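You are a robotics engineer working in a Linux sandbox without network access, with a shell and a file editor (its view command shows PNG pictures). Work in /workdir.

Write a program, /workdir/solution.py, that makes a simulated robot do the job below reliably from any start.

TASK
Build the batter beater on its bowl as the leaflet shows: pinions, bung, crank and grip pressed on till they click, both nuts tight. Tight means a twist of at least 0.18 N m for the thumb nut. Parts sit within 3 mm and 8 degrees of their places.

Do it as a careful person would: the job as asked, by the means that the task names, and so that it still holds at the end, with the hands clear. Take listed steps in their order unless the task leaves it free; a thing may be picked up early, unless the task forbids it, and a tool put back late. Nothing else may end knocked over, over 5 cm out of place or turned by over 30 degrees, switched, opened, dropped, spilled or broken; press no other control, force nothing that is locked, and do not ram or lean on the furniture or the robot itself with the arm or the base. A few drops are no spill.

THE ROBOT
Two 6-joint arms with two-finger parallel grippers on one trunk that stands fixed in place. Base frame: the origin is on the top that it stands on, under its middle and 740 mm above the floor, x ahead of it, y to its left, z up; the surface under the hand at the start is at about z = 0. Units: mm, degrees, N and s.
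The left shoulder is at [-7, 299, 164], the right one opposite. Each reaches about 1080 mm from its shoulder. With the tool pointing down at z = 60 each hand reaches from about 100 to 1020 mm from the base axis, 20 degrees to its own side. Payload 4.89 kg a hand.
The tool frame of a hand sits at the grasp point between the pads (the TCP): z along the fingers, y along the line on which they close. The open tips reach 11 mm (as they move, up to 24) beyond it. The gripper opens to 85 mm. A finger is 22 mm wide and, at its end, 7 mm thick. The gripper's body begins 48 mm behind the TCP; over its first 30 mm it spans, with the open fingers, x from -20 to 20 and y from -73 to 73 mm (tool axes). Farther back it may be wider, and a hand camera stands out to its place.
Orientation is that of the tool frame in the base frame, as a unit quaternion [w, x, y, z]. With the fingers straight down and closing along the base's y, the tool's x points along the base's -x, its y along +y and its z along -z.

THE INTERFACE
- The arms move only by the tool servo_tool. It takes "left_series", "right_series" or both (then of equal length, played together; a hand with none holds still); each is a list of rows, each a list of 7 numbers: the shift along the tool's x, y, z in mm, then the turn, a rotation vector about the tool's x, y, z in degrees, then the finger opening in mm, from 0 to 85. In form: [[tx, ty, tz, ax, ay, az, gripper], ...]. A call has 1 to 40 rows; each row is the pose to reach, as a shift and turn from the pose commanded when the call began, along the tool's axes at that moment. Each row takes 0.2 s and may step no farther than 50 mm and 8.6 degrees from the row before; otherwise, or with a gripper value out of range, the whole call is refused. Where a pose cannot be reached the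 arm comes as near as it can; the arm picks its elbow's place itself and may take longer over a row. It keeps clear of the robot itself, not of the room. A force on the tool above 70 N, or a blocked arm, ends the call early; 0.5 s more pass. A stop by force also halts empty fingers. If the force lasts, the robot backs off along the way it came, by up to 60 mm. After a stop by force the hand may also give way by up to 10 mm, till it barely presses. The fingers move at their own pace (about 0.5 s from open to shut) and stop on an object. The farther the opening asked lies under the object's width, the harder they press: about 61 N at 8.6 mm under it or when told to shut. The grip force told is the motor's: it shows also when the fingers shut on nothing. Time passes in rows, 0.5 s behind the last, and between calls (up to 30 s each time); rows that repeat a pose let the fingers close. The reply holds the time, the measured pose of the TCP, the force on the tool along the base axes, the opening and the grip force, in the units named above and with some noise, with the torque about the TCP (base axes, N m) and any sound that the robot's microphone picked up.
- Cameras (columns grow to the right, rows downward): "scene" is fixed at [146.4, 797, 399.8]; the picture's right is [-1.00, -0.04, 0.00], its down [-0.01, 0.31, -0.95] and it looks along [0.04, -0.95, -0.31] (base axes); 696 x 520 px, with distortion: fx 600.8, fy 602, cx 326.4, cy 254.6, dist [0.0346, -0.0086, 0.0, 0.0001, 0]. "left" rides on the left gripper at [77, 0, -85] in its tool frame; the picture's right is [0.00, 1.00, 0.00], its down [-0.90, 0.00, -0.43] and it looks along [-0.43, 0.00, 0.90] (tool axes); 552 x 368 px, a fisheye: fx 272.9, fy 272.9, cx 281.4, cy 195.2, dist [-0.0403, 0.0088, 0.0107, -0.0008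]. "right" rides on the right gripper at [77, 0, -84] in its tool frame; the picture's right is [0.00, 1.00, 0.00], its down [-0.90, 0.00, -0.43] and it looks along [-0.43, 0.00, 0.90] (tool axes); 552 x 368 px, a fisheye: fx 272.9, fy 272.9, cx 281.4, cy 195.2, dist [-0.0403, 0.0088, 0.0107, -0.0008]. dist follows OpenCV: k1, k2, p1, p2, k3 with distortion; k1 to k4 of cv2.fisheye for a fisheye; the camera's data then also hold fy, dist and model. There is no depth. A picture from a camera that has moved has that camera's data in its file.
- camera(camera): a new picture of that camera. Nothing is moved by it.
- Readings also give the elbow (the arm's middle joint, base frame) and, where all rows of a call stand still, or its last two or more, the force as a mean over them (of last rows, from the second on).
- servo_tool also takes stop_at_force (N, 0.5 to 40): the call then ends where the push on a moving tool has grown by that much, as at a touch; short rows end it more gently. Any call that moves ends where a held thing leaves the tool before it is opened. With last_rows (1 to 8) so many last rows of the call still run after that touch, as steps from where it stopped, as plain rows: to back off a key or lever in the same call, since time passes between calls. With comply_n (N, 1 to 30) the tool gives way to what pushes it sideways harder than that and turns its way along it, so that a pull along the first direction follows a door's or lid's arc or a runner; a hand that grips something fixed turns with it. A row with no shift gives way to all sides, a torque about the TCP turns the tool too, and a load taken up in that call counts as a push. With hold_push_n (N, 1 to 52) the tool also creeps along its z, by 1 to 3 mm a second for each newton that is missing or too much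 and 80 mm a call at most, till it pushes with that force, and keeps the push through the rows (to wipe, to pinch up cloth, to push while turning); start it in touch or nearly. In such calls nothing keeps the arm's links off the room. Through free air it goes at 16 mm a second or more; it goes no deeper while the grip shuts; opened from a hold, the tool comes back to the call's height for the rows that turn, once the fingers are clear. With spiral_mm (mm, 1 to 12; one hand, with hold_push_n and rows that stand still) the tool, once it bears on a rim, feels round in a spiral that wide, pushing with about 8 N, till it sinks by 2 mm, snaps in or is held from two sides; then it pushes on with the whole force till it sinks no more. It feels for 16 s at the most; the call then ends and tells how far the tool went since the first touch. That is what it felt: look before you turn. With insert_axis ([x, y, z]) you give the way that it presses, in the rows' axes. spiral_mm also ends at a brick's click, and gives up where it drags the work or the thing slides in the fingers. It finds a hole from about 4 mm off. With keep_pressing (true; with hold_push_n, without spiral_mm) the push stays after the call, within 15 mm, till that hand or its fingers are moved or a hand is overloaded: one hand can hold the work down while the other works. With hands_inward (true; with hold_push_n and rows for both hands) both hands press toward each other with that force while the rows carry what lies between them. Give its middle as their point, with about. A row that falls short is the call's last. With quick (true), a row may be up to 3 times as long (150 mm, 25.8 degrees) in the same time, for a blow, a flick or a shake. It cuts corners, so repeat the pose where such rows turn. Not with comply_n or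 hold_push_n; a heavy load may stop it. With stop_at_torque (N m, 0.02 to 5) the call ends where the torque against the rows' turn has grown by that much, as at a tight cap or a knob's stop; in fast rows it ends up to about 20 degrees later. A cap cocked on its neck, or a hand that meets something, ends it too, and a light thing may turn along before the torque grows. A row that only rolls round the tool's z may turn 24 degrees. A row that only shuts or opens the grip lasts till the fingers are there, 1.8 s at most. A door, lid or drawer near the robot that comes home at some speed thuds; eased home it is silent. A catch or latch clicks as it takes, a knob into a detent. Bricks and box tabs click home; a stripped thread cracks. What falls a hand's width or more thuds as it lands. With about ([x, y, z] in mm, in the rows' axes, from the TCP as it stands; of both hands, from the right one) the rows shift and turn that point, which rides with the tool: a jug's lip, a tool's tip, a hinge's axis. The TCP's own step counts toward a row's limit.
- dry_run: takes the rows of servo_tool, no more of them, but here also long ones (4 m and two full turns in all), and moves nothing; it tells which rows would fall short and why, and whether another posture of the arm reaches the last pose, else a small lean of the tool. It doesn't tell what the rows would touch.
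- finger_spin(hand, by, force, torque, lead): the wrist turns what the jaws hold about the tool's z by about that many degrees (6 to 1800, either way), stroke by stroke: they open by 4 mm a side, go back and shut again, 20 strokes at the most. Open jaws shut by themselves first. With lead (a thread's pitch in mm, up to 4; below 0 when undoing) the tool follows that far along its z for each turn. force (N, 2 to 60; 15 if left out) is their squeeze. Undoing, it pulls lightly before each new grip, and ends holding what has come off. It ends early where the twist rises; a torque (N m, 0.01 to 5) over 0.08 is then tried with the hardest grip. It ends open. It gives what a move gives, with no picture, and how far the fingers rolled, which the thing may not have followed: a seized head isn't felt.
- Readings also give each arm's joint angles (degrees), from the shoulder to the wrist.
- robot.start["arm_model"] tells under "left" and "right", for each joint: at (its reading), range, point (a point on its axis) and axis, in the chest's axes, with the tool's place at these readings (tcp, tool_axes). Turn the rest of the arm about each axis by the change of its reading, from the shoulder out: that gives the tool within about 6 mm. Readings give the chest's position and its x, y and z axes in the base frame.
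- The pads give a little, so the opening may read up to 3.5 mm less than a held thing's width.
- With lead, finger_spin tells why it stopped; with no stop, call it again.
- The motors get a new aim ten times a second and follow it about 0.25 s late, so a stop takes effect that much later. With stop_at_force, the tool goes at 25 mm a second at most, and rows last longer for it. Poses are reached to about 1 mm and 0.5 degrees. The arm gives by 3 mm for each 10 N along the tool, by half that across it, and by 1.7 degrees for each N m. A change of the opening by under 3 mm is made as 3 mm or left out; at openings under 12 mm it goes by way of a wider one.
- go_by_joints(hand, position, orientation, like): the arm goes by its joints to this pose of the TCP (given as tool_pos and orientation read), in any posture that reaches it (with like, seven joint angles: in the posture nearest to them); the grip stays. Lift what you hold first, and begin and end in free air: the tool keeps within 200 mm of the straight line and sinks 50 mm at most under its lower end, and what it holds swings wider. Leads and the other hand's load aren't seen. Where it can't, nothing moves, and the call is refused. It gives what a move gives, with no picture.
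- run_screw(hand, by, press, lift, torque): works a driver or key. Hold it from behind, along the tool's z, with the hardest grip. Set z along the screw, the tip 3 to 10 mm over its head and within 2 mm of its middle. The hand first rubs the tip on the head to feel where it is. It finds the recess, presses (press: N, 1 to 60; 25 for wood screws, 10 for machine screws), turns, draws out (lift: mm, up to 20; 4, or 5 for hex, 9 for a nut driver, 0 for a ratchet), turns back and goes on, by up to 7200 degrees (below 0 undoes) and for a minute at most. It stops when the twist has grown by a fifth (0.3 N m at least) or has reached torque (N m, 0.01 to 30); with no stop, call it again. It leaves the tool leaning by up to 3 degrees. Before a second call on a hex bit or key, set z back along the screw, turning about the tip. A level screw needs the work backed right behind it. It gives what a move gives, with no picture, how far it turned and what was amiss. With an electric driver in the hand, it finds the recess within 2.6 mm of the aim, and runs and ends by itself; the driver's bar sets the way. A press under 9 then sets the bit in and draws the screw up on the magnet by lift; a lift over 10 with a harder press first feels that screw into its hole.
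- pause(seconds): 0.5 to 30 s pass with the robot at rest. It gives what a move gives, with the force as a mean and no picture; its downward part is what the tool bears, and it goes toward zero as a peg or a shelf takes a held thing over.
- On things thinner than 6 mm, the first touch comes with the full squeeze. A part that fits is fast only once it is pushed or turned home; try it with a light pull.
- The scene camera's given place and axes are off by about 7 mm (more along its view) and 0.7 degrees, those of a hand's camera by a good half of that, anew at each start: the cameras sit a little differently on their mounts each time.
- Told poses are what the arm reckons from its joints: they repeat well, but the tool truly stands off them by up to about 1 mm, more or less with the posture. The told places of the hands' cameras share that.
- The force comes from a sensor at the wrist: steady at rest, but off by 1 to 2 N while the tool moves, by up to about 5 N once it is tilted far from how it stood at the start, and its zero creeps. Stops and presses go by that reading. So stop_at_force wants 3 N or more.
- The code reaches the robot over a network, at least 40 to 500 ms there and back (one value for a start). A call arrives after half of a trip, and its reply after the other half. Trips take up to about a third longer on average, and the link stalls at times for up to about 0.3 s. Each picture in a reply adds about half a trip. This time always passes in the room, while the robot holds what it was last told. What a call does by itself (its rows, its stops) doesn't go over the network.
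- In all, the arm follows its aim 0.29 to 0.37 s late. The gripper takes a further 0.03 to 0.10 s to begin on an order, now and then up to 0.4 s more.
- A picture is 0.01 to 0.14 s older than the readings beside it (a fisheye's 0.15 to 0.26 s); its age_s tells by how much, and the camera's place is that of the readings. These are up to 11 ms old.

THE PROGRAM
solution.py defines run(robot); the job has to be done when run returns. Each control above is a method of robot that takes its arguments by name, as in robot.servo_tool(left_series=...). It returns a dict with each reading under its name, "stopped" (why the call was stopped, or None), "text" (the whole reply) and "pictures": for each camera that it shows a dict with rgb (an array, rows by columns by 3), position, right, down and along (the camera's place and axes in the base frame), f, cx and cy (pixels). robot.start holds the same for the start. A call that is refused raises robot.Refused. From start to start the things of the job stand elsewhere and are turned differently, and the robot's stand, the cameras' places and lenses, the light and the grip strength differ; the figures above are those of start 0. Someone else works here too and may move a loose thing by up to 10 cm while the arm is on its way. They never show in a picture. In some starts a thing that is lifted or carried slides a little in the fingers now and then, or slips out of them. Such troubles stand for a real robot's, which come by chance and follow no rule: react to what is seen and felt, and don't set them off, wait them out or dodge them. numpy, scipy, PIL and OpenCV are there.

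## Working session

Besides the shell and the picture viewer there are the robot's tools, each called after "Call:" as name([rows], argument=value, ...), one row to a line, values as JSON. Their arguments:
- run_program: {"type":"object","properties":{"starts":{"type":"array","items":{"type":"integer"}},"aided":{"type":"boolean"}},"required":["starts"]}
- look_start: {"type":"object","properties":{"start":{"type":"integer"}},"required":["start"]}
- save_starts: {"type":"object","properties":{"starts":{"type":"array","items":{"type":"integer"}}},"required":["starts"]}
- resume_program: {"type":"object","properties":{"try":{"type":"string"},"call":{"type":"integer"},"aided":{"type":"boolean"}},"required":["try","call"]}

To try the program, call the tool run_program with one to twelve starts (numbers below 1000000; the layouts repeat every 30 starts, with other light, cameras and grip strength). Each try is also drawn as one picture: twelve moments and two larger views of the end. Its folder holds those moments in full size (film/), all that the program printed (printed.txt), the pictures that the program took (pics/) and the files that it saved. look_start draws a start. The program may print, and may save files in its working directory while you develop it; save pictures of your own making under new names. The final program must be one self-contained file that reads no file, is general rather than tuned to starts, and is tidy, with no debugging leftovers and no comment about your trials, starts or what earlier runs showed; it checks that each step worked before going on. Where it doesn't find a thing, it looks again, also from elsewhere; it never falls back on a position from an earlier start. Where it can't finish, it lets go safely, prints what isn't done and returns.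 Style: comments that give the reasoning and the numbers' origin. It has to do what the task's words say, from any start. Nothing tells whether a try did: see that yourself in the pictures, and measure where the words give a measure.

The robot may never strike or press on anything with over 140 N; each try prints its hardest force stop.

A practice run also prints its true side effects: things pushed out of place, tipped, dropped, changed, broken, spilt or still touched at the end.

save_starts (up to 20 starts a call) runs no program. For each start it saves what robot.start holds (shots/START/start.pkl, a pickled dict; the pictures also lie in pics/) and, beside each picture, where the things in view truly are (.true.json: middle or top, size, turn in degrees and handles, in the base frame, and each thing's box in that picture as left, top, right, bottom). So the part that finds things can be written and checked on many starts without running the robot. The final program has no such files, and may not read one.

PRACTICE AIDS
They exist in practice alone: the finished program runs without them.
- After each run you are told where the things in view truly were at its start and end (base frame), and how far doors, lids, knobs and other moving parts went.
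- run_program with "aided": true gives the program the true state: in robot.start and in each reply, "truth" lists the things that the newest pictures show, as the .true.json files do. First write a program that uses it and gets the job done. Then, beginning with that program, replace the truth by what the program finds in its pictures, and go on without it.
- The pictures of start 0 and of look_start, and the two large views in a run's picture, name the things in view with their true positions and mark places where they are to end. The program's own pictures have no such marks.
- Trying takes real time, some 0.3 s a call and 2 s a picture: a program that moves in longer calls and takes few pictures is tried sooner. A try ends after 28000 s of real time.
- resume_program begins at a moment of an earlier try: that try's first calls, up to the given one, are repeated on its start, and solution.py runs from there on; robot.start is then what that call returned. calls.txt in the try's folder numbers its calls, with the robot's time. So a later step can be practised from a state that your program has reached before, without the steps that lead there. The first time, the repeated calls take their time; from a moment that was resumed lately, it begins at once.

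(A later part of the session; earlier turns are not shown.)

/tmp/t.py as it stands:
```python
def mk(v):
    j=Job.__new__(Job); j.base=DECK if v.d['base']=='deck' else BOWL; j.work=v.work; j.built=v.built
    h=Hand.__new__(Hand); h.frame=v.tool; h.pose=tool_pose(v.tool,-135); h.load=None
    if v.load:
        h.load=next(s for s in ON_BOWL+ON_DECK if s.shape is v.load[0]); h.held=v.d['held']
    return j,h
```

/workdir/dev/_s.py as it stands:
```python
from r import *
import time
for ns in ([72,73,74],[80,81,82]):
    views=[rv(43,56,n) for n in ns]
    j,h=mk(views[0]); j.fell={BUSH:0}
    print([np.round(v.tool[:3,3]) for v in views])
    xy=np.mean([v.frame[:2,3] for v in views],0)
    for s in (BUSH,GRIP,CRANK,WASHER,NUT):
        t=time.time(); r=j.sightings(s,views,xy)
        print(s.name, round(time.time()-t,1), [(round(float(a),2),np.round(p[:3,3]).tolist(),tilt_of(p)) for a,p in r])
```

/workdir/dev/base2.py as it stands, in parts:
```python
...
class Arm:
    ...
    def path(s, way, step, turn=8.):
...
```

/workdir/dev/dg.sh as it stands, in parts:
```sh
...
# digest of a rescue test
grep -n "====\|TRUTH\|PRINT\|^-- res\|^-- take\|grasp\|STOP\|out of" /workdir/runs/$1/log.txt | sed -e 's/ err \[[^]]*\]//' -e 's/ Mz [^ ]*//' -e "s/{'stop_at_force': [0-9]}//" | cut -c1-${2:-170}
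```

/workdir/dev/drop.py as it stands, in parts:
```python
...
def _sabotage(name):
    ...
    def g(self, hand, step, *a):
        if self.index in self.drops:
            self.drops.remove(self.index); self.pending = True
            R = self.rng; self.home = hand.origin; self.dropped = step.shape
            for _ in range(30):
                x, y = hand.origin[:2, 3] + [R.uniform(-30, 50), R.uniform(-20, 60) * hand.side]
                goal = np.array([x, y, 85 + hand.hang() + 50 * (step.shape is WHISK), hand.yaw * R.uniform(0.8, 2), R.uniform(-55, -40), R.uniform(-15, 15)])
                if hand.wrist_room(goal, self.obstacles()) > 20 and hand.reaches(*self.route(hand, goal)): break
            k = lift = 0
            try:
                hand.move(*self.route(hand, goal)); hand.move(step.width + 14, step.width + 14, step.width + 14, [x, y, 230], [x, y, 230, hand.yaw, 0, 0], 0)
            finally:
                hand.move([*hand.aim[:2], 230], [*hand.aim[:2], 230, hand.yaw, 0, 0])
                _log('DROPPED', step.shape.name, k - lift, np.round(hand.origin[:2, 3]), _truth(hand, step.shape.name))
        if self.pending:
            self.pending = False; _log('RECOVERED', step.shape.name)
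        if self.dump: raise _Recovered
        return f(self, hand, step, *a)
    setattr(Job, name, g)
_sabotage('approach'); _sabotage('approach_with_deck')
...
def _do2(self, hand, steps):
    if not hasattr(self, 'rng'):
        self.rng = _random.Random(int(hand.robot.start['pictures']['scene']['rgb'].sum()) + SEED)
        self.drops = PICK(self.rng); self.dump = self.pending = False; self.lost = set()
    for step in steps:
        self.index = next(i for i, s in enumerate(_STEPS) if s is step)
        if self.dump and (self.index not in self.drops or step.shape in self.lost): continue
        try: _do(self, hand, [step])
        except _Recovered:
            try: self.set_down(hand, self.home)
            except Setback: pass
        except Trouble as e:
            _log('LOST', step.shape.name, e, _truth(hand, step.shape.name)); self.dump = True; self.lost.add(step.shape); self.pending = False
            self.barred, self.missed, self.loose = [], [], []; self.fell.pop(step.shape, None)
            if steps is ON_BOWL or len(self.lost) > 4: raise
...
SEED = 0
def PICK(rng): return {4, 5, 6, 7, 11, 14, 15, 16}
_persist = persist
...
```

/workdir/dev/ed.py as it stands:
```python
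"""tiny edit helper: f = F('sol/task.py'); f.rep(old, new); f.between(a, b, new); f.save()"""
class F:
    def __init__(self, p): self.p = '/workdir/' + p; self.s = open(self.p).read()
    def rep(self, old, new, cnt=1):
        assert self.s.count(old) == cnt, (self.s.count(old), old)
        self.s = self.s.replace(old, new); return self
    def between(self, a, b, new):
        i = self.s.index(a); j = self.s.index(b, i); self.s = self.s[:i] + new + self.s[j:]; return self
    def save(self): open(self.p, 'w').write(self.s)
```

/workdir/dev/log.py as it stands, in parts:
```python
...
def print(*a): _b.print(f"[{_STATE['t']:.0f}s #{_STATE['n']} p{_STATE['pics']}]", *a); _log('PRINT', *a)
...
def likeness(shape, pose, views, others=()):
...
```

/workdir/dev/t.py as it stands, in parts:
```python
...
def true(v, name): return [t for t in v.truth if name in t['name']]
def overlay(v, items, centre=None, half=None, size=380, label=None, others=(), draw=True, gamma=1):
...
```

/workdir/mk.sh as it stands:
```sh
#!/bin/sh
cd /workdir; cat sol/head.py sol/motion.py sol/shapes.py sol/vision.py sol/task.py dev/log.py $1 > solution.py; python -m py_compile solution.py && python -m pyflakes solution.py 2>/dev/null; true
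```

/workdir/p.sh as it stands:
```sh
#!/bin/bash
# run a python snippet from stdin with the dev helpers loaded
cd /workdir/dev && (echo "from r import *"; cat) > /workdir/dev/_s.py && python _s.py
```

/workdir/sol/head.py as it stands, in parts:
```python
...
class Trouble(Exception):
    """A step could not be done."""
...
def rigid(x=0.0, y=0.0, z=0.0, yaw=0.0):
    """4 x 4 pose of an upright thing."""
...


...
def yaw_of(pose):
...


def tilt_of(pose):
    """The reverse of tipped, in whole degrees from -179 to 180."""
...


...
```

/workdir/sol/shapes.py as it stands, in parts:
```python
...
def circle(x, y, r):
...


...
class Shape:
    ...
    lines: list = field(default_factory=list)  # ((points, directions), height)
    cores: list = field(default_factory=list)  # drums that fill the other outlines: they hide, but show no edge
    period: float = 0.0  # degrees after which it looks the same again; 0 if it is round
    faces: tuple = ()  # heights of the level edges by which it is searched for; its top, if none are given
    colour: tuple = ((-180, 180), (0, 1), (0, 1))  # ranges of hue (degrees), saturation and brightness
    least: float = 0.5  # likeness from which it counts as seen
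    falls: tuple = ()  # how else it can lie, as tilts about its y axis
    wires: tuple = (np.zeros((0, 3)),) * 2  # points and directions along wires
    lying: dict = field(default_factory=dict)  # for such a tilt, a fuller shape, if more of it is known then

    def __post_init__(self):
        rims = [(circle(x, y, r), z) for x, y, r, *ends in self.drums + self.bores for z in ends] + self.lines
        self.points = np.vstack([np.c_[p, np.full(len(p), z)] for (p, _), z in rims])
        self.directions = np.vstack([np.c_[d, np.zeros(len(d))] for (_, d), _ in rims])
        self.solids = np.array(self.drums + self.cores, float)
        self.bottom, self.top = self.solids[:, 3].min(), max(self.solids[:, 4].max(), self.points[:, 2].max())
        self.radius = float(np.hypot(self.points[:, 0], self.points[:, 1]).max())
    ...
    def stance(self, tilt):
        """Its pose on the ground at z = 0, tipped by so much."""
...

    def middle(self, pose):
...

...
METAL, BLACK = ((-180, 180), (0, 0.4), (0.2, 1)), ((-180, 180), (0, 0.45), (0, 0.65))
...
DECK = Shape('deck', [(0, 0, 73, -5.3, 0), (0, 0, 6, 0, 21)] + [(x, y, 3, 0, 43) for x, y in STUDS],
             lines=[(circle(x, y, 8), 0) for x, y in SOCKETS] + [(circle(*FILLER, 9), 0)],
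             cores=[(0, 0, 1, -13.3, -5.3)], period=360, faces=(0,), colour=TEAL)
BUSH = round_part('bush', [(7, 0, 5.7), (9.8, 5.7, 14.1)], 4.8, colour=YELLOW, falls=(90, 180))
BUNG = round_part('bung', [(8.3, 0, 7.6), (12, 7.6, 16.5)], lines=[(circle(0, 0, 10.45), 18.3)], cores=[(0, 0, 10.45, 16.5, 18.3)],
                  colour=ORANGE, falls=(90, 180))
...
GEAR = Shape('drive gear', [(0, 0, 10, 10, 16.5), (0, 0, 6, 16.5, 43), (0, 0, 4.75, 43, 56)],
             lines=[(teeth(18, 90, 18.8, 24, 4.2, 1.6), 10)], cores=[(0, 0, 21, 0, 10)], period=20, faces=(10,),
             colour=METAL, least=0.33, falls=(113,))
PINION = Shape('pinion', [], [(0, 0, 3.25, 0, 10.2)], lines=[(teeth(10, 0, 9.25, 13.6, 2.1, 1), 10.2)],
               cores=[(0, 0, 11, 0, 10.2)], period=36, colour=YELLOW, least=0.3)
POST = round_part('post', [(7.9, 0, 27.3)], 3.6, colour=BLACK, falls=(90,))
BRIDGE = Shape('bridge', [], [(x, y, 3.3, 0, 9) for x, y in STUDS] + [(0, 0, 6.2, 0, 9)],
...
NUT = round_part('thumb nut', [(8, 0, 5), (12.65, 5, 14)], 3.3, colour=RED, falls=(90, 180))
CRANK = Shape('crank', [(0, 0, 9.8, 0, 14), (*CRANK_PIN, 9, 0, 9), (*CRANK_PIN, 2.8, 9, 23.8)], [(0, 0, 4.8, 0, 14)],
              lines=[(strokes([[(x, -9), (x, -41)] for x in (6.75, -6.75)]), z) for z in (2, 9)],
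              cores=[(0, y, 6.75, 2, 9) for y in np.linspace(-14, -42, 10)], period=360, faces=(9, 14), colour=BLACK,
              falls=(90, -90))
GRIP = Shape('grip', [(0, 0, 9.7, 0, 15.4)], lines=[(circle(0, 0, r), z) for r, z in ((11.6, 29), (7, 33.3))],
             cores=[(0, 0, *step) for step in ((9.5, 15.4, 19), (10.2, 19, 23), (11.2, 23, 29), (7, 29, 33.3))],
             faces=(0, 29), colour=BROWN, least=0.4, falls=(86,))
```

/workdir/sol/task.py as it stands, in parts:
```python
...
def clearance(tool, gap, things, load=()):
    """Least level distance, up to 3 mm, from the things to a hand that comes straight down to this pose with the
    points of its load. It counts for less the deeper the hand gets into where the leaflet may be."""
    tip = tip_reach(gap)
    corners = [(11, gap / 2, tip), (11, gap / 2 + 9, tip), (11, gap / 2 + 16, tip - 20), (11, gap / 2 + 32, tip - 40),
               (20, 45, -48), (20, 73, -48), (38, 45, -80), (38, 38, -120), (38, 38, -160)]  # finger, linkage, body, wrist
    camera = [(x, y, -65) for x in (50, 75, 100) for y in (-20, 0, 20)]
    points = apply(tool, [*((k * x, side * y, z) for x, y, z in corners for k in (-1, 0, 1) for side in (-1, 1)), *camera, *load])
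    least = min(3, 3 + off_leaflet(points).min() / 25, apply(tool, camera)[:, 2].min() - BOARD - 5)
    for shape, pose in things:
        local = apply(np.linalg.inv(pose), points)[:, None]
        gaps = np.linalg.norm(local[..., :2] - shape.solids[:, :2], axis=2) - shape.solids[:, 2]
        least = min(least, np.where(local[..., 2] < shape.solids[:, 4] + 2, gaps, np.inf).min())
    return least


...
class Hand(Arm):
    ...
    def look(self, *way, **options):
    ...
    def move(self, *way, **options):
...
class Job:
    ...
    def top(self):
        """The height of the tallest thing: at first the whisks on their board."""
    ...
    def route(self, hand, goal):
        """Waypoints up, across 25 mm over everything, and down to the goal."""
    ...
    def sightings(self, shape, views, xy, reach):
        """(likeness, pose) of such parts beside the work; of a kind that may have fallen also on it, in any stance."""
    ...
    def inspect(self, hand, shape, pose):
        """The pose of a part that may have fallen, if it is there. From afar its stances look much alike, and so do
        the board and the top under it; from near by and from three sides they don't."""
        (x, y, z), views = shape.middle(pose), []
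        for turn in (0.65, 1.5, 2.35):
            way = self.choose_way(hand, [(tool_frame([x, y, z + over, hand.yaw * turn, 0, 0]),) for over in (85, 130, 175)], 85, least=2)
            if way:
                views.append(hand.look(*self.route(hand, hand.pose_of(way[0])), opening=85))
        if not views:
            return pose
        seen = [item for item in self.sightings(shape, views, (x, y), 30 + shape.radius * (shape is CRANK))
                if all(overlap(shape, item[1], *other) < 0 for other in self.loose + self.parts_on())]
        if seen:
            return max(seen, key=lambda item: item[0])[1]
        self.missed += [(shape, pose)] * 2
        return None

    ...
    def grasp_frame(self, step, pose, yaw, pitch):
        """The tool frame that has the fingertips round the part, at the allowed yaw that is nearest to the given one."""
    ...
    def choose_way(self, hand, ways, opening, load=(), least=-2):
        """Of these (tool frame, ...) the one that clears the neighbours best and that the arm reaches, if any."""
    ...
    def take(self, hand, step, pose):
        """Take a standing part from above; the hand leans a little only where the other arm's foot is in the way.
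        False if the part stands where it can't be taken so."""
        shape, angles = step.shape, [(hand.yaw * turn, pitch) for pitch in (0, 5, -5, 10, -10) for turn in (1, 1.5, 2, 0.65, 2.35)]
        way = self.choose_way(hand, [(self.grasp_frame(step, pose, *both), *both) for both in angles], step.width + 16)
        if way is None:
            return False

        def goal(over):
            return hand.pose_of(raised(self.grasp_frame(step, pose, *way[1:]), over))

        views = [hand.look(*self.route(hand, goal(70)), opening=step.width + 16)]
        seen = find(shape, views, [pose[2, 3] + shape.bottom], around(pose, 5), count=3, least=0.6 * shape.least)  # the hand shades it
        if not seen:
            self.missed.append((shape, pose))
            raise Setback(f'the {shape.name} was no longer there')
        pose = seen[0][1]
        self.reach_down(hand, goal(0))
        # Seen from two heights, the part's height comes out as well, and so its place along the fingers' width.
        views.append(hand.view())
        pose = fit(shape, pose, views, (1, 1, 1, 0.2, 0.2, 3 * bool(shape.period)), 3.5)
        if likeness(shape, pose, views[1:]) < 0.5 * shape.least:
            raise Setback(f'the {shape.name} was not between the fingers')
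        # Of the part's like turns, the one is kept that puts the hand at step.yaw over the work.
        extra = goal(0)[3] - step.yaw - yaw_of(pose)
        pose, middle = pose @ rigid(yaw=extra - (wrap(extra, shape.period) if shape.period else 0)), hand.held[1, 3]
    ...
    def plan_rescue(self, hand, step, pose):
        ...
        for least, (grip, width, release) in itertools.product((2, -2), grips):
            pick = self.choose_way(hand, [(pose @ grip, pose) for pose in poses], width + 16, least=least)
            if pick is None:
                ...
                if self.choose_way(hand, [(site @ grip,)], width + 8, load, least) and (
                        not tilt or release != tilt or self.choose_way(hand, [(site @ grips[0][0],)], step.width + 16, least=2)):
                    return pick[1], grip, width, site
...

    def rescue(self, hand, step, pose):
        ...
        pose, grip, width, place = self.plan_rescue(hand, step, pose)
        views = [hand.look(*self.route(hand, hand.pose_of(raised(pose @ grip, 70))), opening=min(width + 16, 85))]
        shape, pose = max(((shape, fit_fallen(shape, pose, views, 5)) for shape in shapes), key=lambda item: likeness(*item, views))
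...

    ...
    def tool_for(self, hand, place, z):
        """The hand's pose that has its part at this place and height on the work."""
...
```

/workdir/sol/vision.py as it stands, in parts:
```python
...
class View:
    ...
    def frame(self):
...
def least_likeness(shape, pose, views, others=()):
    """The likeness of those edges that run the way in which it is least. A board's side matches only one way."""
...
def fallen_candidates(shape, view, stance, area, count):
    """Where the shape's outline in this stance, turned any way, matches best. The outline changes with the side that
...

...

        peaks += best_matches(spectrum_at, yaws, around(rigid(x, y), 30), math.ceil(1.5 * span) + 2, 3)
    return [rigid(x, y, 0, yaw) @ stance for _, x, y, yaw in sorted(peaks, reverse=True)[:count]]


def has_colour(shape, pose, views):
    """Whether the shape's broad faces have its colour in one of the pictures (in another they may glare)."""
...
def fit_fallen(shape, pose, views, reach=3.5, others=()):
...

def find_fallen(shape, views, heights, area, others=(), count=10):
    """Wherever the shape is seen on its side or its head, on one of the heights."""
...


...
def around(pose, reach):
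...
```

```bash
cd /workdir && for s in 60 61; do grep -B8 "fingers met\|not between" runs/045_start$s/log.txt | grep "grasp\|stop_at_force': 5\|pic p\|PRINT" | sed -e 's/ Mz [^ ]*//' -e "s/{'stop_at_force': [0-9]}//" -e "s/{'stopped.*//" -e 's/PRINT Trying again: the//' -e 's/, [-0-9.]*, [-0-9.]*, [-0-9.]*\] F/] F/'| cut -c1-130; done | grep -v "^  pic" | head -40; ./p.sh <<'E'
L=[(60,75),(60,137),(61,145),(61,216),(60,124),(61,143)]
ims=[]
for s,n in L:
    v=rv(45,s,n); im=cv2.cvtColor(np.clip(v.rgb,0,255).astype(np.uint8),cv2.COLOR_RGB2BGR); cv2.putText(im,f'{s} p{n}',(5,20),0,.6,(0,255,255),1); ims.append(im)
cv2.imwrite('/workdir/m.png',np.vstack([np.hstack(ims[:3]),np.hstack(ims[3:])]))
E
```

```text
* grasp [-180.    5.] at [  25. -160.   41.]
  l 392s #180 [24.9, -159.8, 41.3, -180.1, 4.8, 0.0] err [0.5, -0.1, -0.1] F [-0.4, -0.5, 0.8] gap 35.2 0.0   
 bush was not between the fingers.
* grasp [-135.    5.] at [ 172. -194.   43.]
  l 572s #250 [172.6, -193.4, 43.0, -135.0, 4.9, -0.2] err [0.5, -0.1, 0.1] F [0.2, -0.3, 0.6] gap 39.6 0.1   
 bung was not between the fingers.
* grasp [-135.    5.] at [ 172. -194.   43.]
  l 636s #271 [172.4, -194.2, 43.5, -135.3, 4.9, 0.2] err [0.2, -0.7, 0.6] F [0.0, -0.5, 0.1] gap 39.6 0.1   
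 bung was not between the fingers.
* grasp [-135.    5.] at [ 172. -194.   43.]
  l 693s #292 [172.3, -193.3, 43.2, -135.0, 4.8, -0.0] err [0.1, 0.3, 0.3] F [0.0, -0.5, 0.3] gap 39.2 0.0   
* grasp [-58.5   5. ] at [ 160. -227.   35.]
  l 793s #341 [160.0, -227.5, 61.1, -58.6, 5.1, 0.2] err [-0.1, -0.3, 25.7] F [-0.6, -0.3, 0.9] gap 36.8 0.4  
 fingers met something on their way down.
* grasp [-58.5  -0. ] at [ 161. -229.   36.]
  l 841s #361 [161.1, -229.4, 61.6, -58.4, -0.0, 0.0] err [0.3, -0.2, 26.1] F [0.2, -0.6, -0.2] gap 37.6 0.1  
 fingers met something on their way down.
* grasp [-120.  -15.] at [385. 182.  20.]
* grasp [-120.   15.] at [388. 186.  20.]
  l 1952s #977 [282.9, -89.2, 54.0, -86.6, -15.0, -0.1] err [0.0, -0.4, 33.8] F [0.6, -0.5, -0.5] gap 85.2 0.0  
 fingers met something on their way down.
* grasp [-151.9   35. ] at [ 233. -179.   37.]
* grasp [-120.  -40.] at [396. 153.  30.]
  l 585s #314 [232.5, -179.3, 43.4, -152.2, 34.4, -0.1] err [-0.1, -0.5, 5.9] F [2.4, -2.7, 0.9] gap 40.0 0.1  
 fingers met something on their way down.
* grasp [-90.  -0.] at [409. 160.  26.]
* grasp [-180.   35.] at [424. 160.  27.]
  l 643s #359 [219.6, -186.6, 43.0, -62.3, -0.1, 0.1] err [0.5, -0.2, 7.5] F [0.8, -0.7, 1.9] gap 34.8 0.1  
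 fingers met something on their way down.
* grasp [-120.  -30.] at [404. 167.  28.]
* grasp [-120.   35.] at [412. 181.  27.]
  l 698s #405 [218.1, -186.9, 57.9, -153.0, -29.9, -0.1] err [0.9, 0.2, 19.9] F [0.0, 0.2, 2.0] gap 40.3 0.1  
* grasp [-90.  -0.] at [ 182. -241.   36.]
  l 790s #455 [182.1, -240.9, 53.7, -89.8, 0.0, 0.3] err [-0.4, 0.5, 18.2] F [0.7, -0.3, 2.0] gap 36.6 0.0  
 fingers met something on their way down.
* grasp [-135.   -0.] at [ 183. -241.   36.]
  l 839s #475 [182.0, -240.5, 45.8, -135.0, -0.0, 0.0] err [-0.4, 0.5, 10.3] F [0.4, -0.4, 0.4] gap 37.7 0.0  
 fingers met something on their way down.
```

View /workdir/m.png

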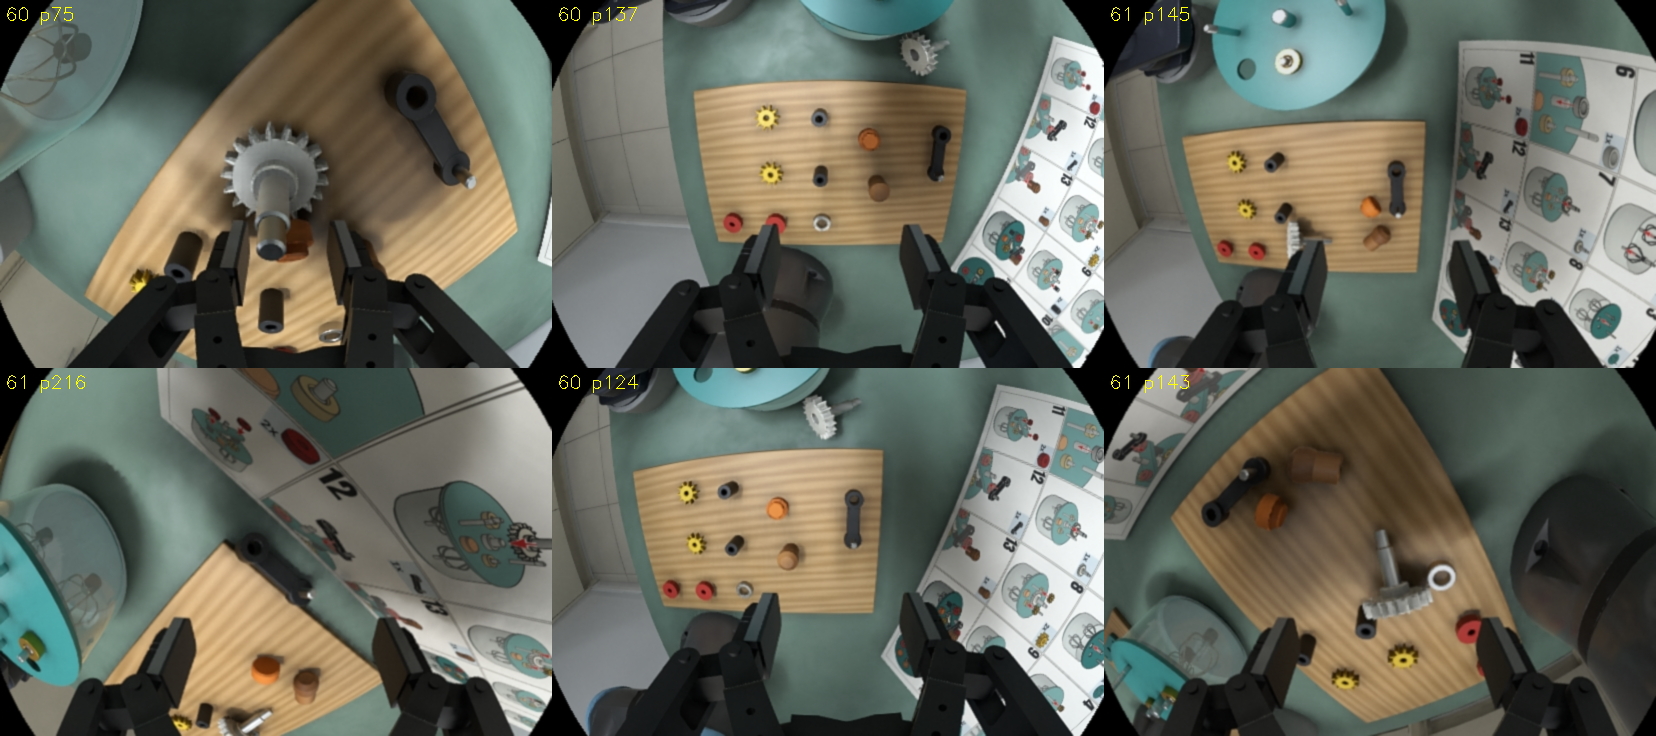

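```bash
cd /workdir && cat dev/t.py | head -60; ./p.sh <<'E'
import time
cases=[(60,133,GEAR,(262,111),'F'),(60,204,CRANK,(283,-87),'T'),(60,216,CRANK,(373,158),'T'),(60,232,GRIP,(143,-235),'T'),(60,237,GRIP,(392,174),'T'),(61,49,BUSH,(58,-138),'T'),(61,54,BUSH,(396,166),'T'),(61,76,BUNG,(220,-185),'T'),(61,141,GEAR,(155,-269),'T'),(61,176,GEAR,(263,-305),'F'),(61,215,CRANK,(307,-163),'38'),(60,184,POST,(88,-292),'T'),(60,171,NUT,(57,-194),'-'),(61,200,NUT,(67,-187),'T')]
for s,n,sh,xy,tag in cases:
    views=[rv(45,s,n+i) for i in range(3)]; views=[v for v in views if v.gap>80]
    j,h=mk(views[0]); j.fell={sh:0}
    t=time.time(); r=j.sightings(sh,views,xy,30+sh.radius*(sh is CRANK))
    print(s,n,sh.name,tag,len(views),round(time.time()-t,1), [(round(float(a),2),round(float(least_likeness(sh,p,views)),2),np.round(sh.middle(p)).astype(int).tolist(),tilt_of(p)) for a,p in sorted(r,key=lambda i:-i[0])[:4]])
E
```

```text
"""offline test helpers"""
import sys, time; sys.path.insert(0, '/workdir/dev')
from vis import *
import types
_m = types.ModuleType('solv'); sys.modules['solv'] = _m
exec(''.join(open(f'/workdir/sol/{n}.py').read() for n in ('head', 'motion', 'shapes', 'vision')), _m.__dict__)
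globals().update({k: v for k, v in _m.__dict__.items() if not k.startswith('__')})
np.set_printoptions(precision=2, suppress=True, linewidth=200)
def view(d, mount):
    p, q = d['tool']; T = np.eye(4); T[:3, 3] = p
    T[:3, :3] = q if np.shape(q) == (3, 3) else Rotation.from_quat([*q[1:], q[0]]).as_matrix()
    v = View(d, mount, T, d.get('gap', 34)); t = d.get('truth'); v.truth = (t['things'] if isinstance(t, dict) else t) or []
    return v
def six(T): return np.r_[T[:3, 3], Rotation.from_matrix(T[:3, :3]).as_rotvec(degrees=True)]
def true(v, name): return [t for t in v.truth if name in t['name']]
def overlay(v, items, centre=None, half=None, size=380, label=None, others=(), draw=True, gamma=1):
    if centre is None:
        uv = v.project(apply(items[0][1], items[0][0].points)); centre = (uv.min(0)+uv.max(0))/2; half = half or (uv.max(0)-uv.min(0)).max()*0.6+3
    s = size/(2*half); M = np.array([[s, 0, size/2-s*centre[0]], [0, s, size/2-s*centre[1]]])
    im = cv2.warpAffine(np.ascontiguousarray(v.picture['rgb'][..., ::-1]), M, (size, size), flags=cv2.INTER_CUBIC)
    if gamma != 1: im = (255*(im/255.)**gamma).astype(np.uint8)
    for sh, pose in items if draw else []:
        _, px, n = v.edges(sh, pose, others)
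        if not len(px): continue
        for p, a in zip(px, v.agreement(px, n)):
            q = (M[:, :2] @ p+M[:, 2])*16; cv2.circle(im, (int(q[0]), int(q[1])), 18, (0, 255, 0) if a > 0.4 else (255, 0, 255), -1, cv2.LINE_AA, 4)
    if label: cv2.putText(im, label, (4, 14), 0, 0.45, (0, 255, 255), 1)
    return im
STARTS20 = (16, 9, 3, 4, 22, 25, 12, 17)
KIT = [(BUSH, 5, -164), (BUSH, 5, -230), (PINION, 63, -164), (PINION, 63, -230), (POST, 121, -164), (POST, 121, -230), (NUT, 5, -296), (NUT, 63, -296),
       (WASHER, 121, -296), (GEAR, 188, -168), (GRIP, 185, -238), (BUNG, 185, -298), (CRANK, 258, -180)]
def kit(s): return [(sh, rigid(x, y+(50 if s == 4 else 0), 10)) for sh, x, y in KIT]
def left20(s):
    mount = np.eye(4); V = [view(pic(20, s, n), mount) for n in range(9, 13)]
    sel = [(sh, P) for sh, P in kit(s) if sh in (BUSH, POST, NUT, WASHER, BUNG)]
    ALL = Shape('all', [(x+P[0, 3], y+P[1, 3], r, a, b) for sh, P in sel for x, y, r, a, b in sh.drums], [(x+P[0, 3], y+P[1, 3], r, a, b) for sh, P in sel for x, y, r, a, b in sh.bores])
    best = []
    for dx in (-4, 0, 4):
        for dy in (-4, 0, 4):
            mount[:] = twist([dx, dy, 0, 0, 0, 0]); fit(ALL, rigid(z=10), V[:2], (0.01, 0, 0, 0, 0, 0), reach=5, mount_slack=(4, 4, 4, .6, .6, .6)); best.append((likeness(ALL, rigid(z=10), V[:2]), mount.copy()))
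    mount[:] = max(best, key=lambda b: b[0])[1]
    fit(ALL, rigid(z=10), V, (0.01, 0, 0, 0, 0, 0), reach=8, mount_slack=(4, 4, 4, .6, .6, .6))
    return V
def left0():
    mount = np.eye(4); V = [view(pic(11, 0, f'cal{i}'), mount) for i in range(5)]
    D = fit(DECK, rigid(156, -13.5, 93.5, 2), V, (5, 5, 0.01, 0, 0, 5), reach=12, mount_slack=(4, 4, 6, .6, .6, .6))
    return mount, D
60 133 drive gear F 3 1.9 [(0.44, 0.23, [230, 113, 13], 113), (0.41, 0.21, [255, 113, 13], 113), (0.32, 0.16, [271, 118, 23], 113)]
60 204 crank T 3 18.5 [(0.61, 0.56, [283, -88, 10], -90), (0.4, 0.34, [284, -100, 10], 90)]
60 216 crank T 3 13.6 [(0.69, 0.56, [375, 158, 10], -90), (0.47, 0.36, [382, 148, 10], 90), (0.42, 0.18, [280, 214, 20], 90), (0.39, 0.19, [293, 213, 20], -90)]
60 232 grip T 3 1.0 [(0.43, 0.37, [143, -235, 21], 86)]
60 237 grip T 2 0.6 [(0.58, 0.48, [393, 173, 11], 86)]
61 49 bush T 3 1.5 [(0.52, 0.4, [59, -137, 20], 90)]
61 54 bush T 2 0.8 [(0.62, 0.49, [397, 167, 10], 90), (0.36, 0.29, [397, 167, 7], 180)]
61 76 bung T 3 1.4 [(0.51, 0.42, [219, -186, 22], 90), (0.36, 0.32, [220, -187, 19], 180)]
61 141 drive gear T 3 1.7 [(0.37, 0.26, [155, -269, 23], 113)]
61 176 drive gear F 3 1.8 [(0.39, 0.2, [254, -305, 13], 113)]
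61 215 crank 38 3 16.5 [(0.32, 0.23, [254, -123, 10], -90)]
60 184 post T 2 0.5 [(0.67, 0.55, [89, -292, 18], 90), (0.31, 0.18, [64, -298, 8], 90)]
60 171 thumb nut - 3 1.5 []
61 200 thumb nut T 2 1.2 [(0.46, 0.34, [93, -187, 13], 90)]
```

```bash
cd /workdir && ./p.sh <<'E'
ims=[]
def G(extra=True):
    return replace(GEAR, lines=GEAR.lines+[(GEAR.lines[0][0],0)], bores=[(0,0,6.2,0,12)])
for s,ns,xy,z in [(61,(141,142,143),(155,-269),10),(60,(123,124,125),(241,-82),0)]:
    views=[rv(45,s,n) for n in ns]
    for m in (GEAR,G()):
        poses=[fit_fallen(m,p,views,3.5) for v in views for p in fallen_candidates(m,v,rigid(z=z)@m.stance(113),around(rigid(*xy),30),10)]
        r=sorted([(likeness(m,p,views),least_likeness(m,p,views),i) for i,p in enumerate(poses)],reverse=True)
        p=poses[r[0][2]]
        print(s,np.round(r[:3],2).tolist(),m.middle(p),yaw_of(p),m.stance(113)[2,3],has_colour(m,p,views))
        q=max((p@rigid(yaw=y) for y in range(0,20,2)),key=lambda q:likeness(m,fit_fallen(m,q,views),views)); q=fit_fallen(m,q,views); print('  rolled',likeness(m,q,views),least_likeness(m,q,views))
    ims+=[overlay(v,[(m,q)],size=330) for v in views]
cv2.imwrite('/workdir/m.png',np.vstack([np.hstack(ims[:3]),np.hstack(ims[3:])]))
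E
```

```text
61 [[0.37, 0.26, 6.0], [0.3, 0.09, 3.0], [0.28, 0.11, 4.0]] [ 154.55 -268.56   23.36] 164.889086530398 26.253341249298423 True
  rolled 0.39919454 0.3383913833710606
61 [[0.29, 0.21, 0.0], [0.28, 0.18, 4.0], [0.27, 0.17, 3.0]] [ 173.43 -244.86   25.31] -92.99384615160922 26.253341249298423 True
  rolled 0.30350313 0.21033853889576087
60 [[0.17, 0.02, 3.0], [0.15, -0.0, 5.0], [0.14, 0.02, 2.0]] [222.48 -77.06  13.36] 128.96691365143892 26.253341249298423 True
  rolled 0.17806023 0.03921316770446996
60 [[0.14, 0.01, 3.0], [0.12, -0.04, 5.0], [0.12, 0.04, 4.0]] [218.59 -89.67  15.31] 120.8014910963708 26.253341249298423 True
  rolled 0.15299824 0.029030536997612016
```

View /workdir/m.png

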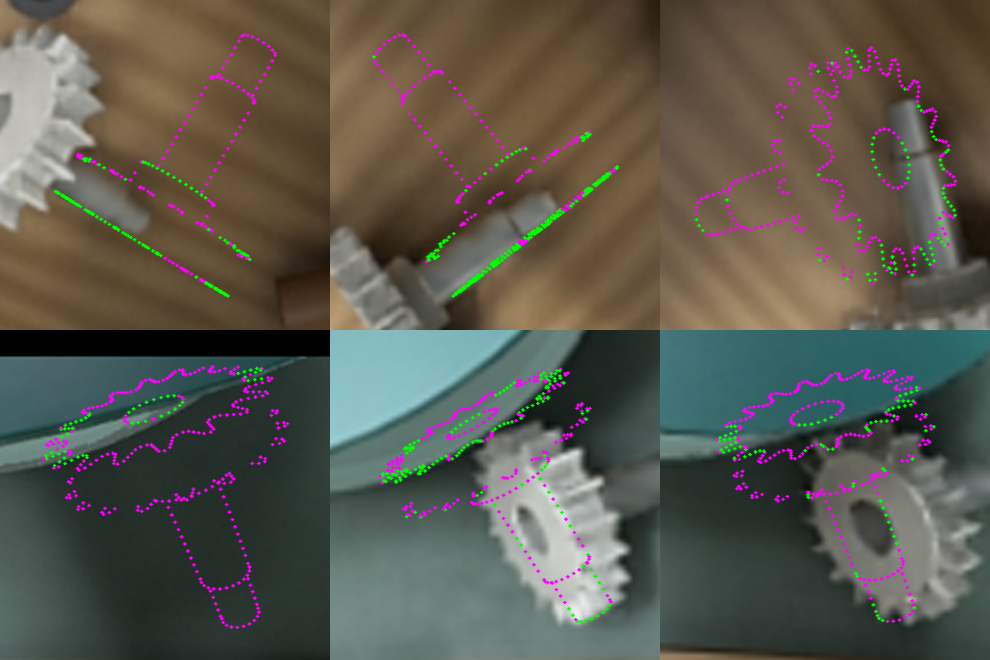

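```bash
cd /workdir && ./p.sh <<'E'
ims=[]
def G(r=19.3,zs=(0,10),core=19):
    return replace(GEAR, lines=[(circle(0,0,r),z) for z in zs], bores=[(0,0,6.3,0,9)], cores=[(0,0,core,0,10)])
for s,ns,xy,z in [(61,(141,142,143),(155,-269),10),(60,(123,124,125),(241,-82),0),(60,(133,134,135),(240,113),0),(61,(176,177,178),(255,-305),0)]:
    views=[rv(45,s,n) for n in ns]
    for m in (G(zs=()),G(zs=(0,10)),G(zs=(0,))):
        poses=[fit_fallen(m,p,views,3.5) for v in views for p in fallen_candidates(m,v,rigid(z=z)@GEAR.stance(113),around(rigid(*xy),30),10)]
        r=sorted([(likeness(m,p,views),least_likeness(m,p,views),i) for i,p in enumerate(poses)],reverse=True)
        q=p=poses[r[0][2]]
        print(s,np.round(r[:3],2).tolist(),GEAR.middle(p),round(yaw_of(p)),has_colour(m,p,views))
    ims+=[overlay(v,[(m,q)],size=330) for v in views]
cv2.imwrite('/workdir/m.png',np.vstack([np.hstack(ims[:3]),np.hstack(ims[3:6])]))
E
```

```text
61 [[0.44, 0.34, 7.0], [0.43, 0.33, 3.0], [0.42, 0.36, 0.0]] [ 154.   -269.2    23.36] 162 True
61 [[0.34, 0.3, 3.0], [0.33, 0.3, 6.0], [0.26, 0.12, 8.0]] [ 154.75 -268.4    23.36] 164 True
61 [[0.36, 0.3, 3.0], [0.13, 0.05, 4.0], [0.13, 0.06, 6.0]] [ 154.46 -268.45   23.36] 164 True
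60 [[0.31, 0.25, 8.0], [0.31, 0.25, 3.0], [0.27, 0.17, 7.0]] [245.11 -78.65  13.36] -151 True
60 [[0.27, 0.23, 6.0], [0.27, 0.23, 3.0], [0.15, 0.12, 5.0]] [245.22 -78.66  13.36] -151 True
60 [[0.33, 0.27, 3.0], [0.32, 0.28, 6.0], [0.32, 0.28, 4.0]] [245.71 -79.57  13.36] -153 True
60 [[0.16, 0.09, 1.0], [0.14, 0.06, 0.0], [0.11, 0.03, 7.0]] [253.16 111.8   13.36] 6 True
60 [[0.18, 0.08, 1.0], [0.15, 0.09, 3.0], [0.14, 0.08, 4.0]] [246.49 140.8   13.36] -87 True
60 [[0.17, 0.09, 3.0], [0.16, 0.09, 4.0], [0.14, 0.08, 5.0]] [211.19 124.41  13.36] -91 True
61 [[0.23, 0.13, 0.0], [0.21, 0.13, 2.0], [0.2, 0.09, 1.0]] [ 272.43 -324.91   13.36] 11 True
61 [[0.23, 0.12, 0.0], [0.22, 0.11, 4.0], [0.22, 0.09, 1.0]] [ 256.83 -305.22   13.36] -90 True
61 [[0.3, 0.17, 2.0], [0.3, 0.17, 1.0], [0.3, 0.15, 0.0]] [ 252.68 -288.95   13.36] 0 True
```

View /workdir/m.png

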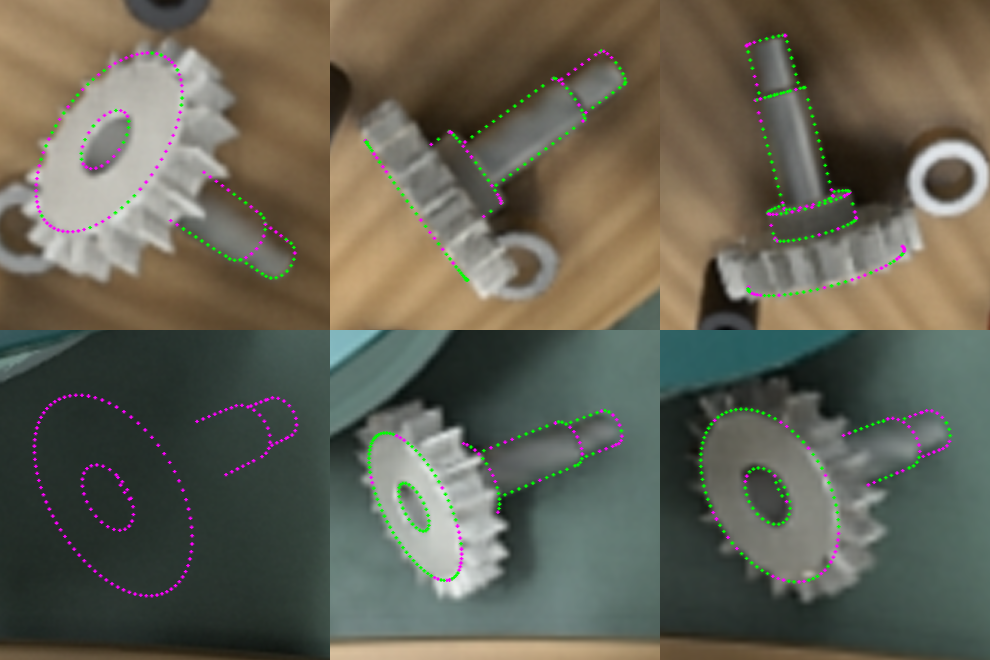

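```bash
cd /workdir/dev && python - <<'E'
from ed import F
f=F('sol/shapes.py')
f.rep("""             colour=METAL, least=0.33, falls=(113,))
""","""             colour=METAL, least=0.33, falls=(113,))
# Seen edge on, the outline of its teeth would match any straight line.
GEAR.lying = {113: replace(GEAR, lines=[], bores=[(0, 0, 6.3, 0, 9)], cores=[(0, 0, 22, 0, 10)])}
""")
f.rep("# for such a tilt, a fuller shape, if more of it is known then","# for such a tilt, the shape to look for, if that is another")
f.save()
f=F('sol/task.py')
f.rep("(x, y), 30 + shape.radius * (shape is CRANK))","(x, y), 30)")
f.rep("""        gaps = np.linalg.norm(local[..., :2] - shape.solids[:, :2], axis=2) - shape.solids[:, 2]
""","""        radii = shape.solids[:, 2] + 3 * (shape in (GEAR, PINION))  # with their teeth
        gaps = np.linalg.norm(local[..., :2] - shape.solids[:, :2], axis=2) - radii
""")
f.between("        shape, angles = step.shape, [(hand.yaw * turn","        def goal(over)",'''        shape, angles = step.shape, [(hand.yaw * turn, pitch) for pitch in (0, 5, -5, 10, -10) for turn in (1, 1.5, 2, 0.65, 2.35)]
        for opening, least in ((step.width + 16, 1), (step.width + 8, -2)):
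            way = self.choose_way(hand, [(self.grasp_frame(step, pose, *both), *both) for both in angles], opening, least=least)
            if way:
                break
        else:
            return False

''')
f.rep("views = [hand.look(*self.route(hand, goal(70)), opening=step.width + 16)]","views = [hand.look(*self.route(hand, goal(70)), opening=opening)]")
f.rep("""        if likeness(shape, pose, views[1:]) < 0.5 * shape.least:
""","""        if likeness(shape, pose, views[1:]) < 0.5 * shape.least:
            self.barred.append(hand.aim.copy())  # a neighbour may hide it from this side
""")
f.save()
E
cd .. && ./p.sh <<'E'
import time
cases=[(60,124,GEAR),(61,138,GEAR),(60,201,CRANK),(60,229,GRIP),(61,46,BUSH),(61,73,BUNG),(60,168,POST),(60,181,NUT),(61,197,NUT),(61,184,POST)]
for s,n,sh in cases:
    views=[rv(45,s,n+i) for i in range(3)]
    j,h=mk(views[0]); j.fell={sh:0}; xy=np.mean([v.frame[:2,3] for v in views],0)-[0,20]
    t=time.time(); r=j.sightings(sh,views,xy,180)
    print(s,n,sh.name,[round(v.gap) for v in views],round(time.time()-t,1), [(round(float(a),2),round(float(least_likeness(sh.lying.get(tilt_of(p),sh),p,views)),2),np.round(sh.middle(p)).astype(int).tolist(),tilt_of(p)) for a,p in sorted(r,key=lambda i:-i[0])[:4]], [(t['centre'],t['tilt']) for t in true(views[0],sh.name)])
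E
```

```text
60 124 drive gear [60, 60, 60] 26.3 [(0.47, 0.39, [245, -79, 13], 113), (0.39, 0.18, [257, -200, 23], 113), (0.39, 0.21, [-6, -311, 23], 113), (0.32, 0.21, [90, -159, 23], 113)] [([241.0, -82.0, 15.0], 113)]
61 138 drive gear [60, 60, 60] 23.5 [(0.43, 0.29, [156, -269, 23], 113), (0.41, 0.27, [261, -207, 13], 113), (0.34, 0.17, [151, -11, 107], 113), (0.33, 0.18, [87, -175, 13], 113)] [([150.0, -268.0, 25.0], 113)]
60 201 crank [60, 60, 60] 61.8 [(0.63, 0.48, [283, -87, 10], -90)] [([283.0, -88.0, 10.0], 90)]
60 229 grip [60, 60, 60] 11.7 [(0.66, 0.61, [175, -190, 17], 0), (0.55, 0.44, [143, -235, 21], 86), (0.34, 0.2, [279, -137, 11], 86), (0.32, 0.24, [259, -166, 21], 86)] []
61 46 bush [61, 61, 61] 13.0 [(0.65, 0.55, [122, -295, 17], 180), (0.46, 0.4, [123, -165, 17], 180), (0.36, 0.21, [61, -138, 17], 180), (0.35, 0.31, [123, -232, 17], 180)] [([60.0, -138.0, 20.0], 90), ([173.0, 6.0, 95.0], 0)]
61 73 bung [60, 60, 60] 9.5 [(0.59, 0.55, [185, -238, 19], 0), (0.53, 0.39, [-3, -299, 9], 180), (0.52, 0.44, [185, -238, 19], 180), (0.51, 0.32, [220, -185, 22], 90)] []
60 168 post [60, 60, 60] 6.9 [(0.76, 0.62, [122, -164, 24], 0), (0.64, 0.54, [89, -292, 18], 90), (0.38, 0.18, [66, -296, 18], 90), (0.37, 0.26, [38, -297, 18], 90)] [([121.0, -164.0, 24.0], 0), ([88.0, -292.0, 18.0], 90)]
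60 181 thumb nut [61, 61, 61] 9.4 [(0.81, 0.76, [64, -296, 17], 0), (0.7, 0.61, [58, -193, 17], 180), (0.69, 0.61, [58, -193, 17], 180), (0.5, 0.45, [65, -297, 17], 180)] [([57.0, -194.0, 17.0], 180), ([63.0, -296.0, 17.0], 0)]
61 197 thumb nut [60, 60, 60] 9.5 [(0.83, 0.78, [63, -295, 17], 0), (0.6, 0.38, [68, -187, 23], 90), (0.52, 0.48, [64, -296, 17], 180), (0.31, 0.25, [66, -296, 23], 90)] [([67.0, -187.0, 22.0], 90), ([63.0, -295.0, 17.0], 0)]
61 184 post [60, 60, 60] 8.1 [(0.82, 0.76, [122, -162, 24], 0), (0.69, 0.59, [70, -196, 18], 90), (0.38, 0.29, [37, -296, 18], 90), (0.3, 0.2, [276, -175, 18], 90)] [([121.0, -163.0, 24.0], 0), ([69.0, -197.0, 18.0], 90)]
```

```bash
cd /workdir/dev && python - <<'E'
from ed import F
f=F('sol/vision.py')
f.rep("def find_fallen(shape, views, heights, area, others=(), count=10):","def find_fallen(shape, views, heights, area, others=(), count=16):")
f.save()
f=F('sol/task.py')
f.rep("for pose in poses], width + 16, least=least)","for pose in poses], width + 10, least=least)")
f.rep("[(site @ grips[0][0],)], step.width + 16, least=2)","[(site @ grips[0][0],)], grips[0][1] + 10, least=2)")
f.rep("opening=min(width + 16, 85))]","opening=width + 10)]")
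f.save()
f=F('dev/drop.py')
f.rep("""            k = lift = 0
            try:
""","""            k = lift = 0
            try:
              if MODE == 'real':
                over = self.top() + 25 - step.shape.bottom - self.work[2, 3]
                goal = self.tool_for(hand, rigid(*step.place), over) + [0, 170 * (step.shape is DECK), 0, 0, 0, 0]
                poses = hand.path(self.route(hand, goal), 40, 8)
                lift = sum(np.hypot(*(p[:2] - hand.aim[:2])) < 1 for p in poses)
                k = max(0, lift + self.rng.choice([-2, -1, 0, 0, 1, 1, 2]))
                hand.move(*poses[:k], *[[*p[:6], step.width + 14] for p in poses[k:k + 3]], 0, step=50, turn=8.5)
              else:
""")
f.rep("""                hand.move([*hand.aim[:2], 230], [*hand.aim[:2], 230, hand.yaw, 0, 0])
""","""                if MODE != 'real': hand.move([*hand.aim[:2], 230], [*hand.aim[:2], 230, hand.yaw, 0, 0])
""")
f.rep("""        if self.dump and (""","""        if self.index > LAST: raise Trouble('enough')
        if self.dump and (""")
f.rep("def PICK(rng): return {4, 5, 6, 7, 11, 14, 15, 16}","MODE, LAST = 'tumble', 16\ndef PICK(rng): return {4, 5, 6, 7, 11, 14, 15, 16}")
f.save()
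open('dw.py','w').write("MODE, LAST = 'real', 1\ndef PICK(rng): return {rng.choice([0, 1]), 1}\n")
E
cd .. && ./mk.sh "dev/drop.py dev/dw.py"
```

```text
(no output)
```

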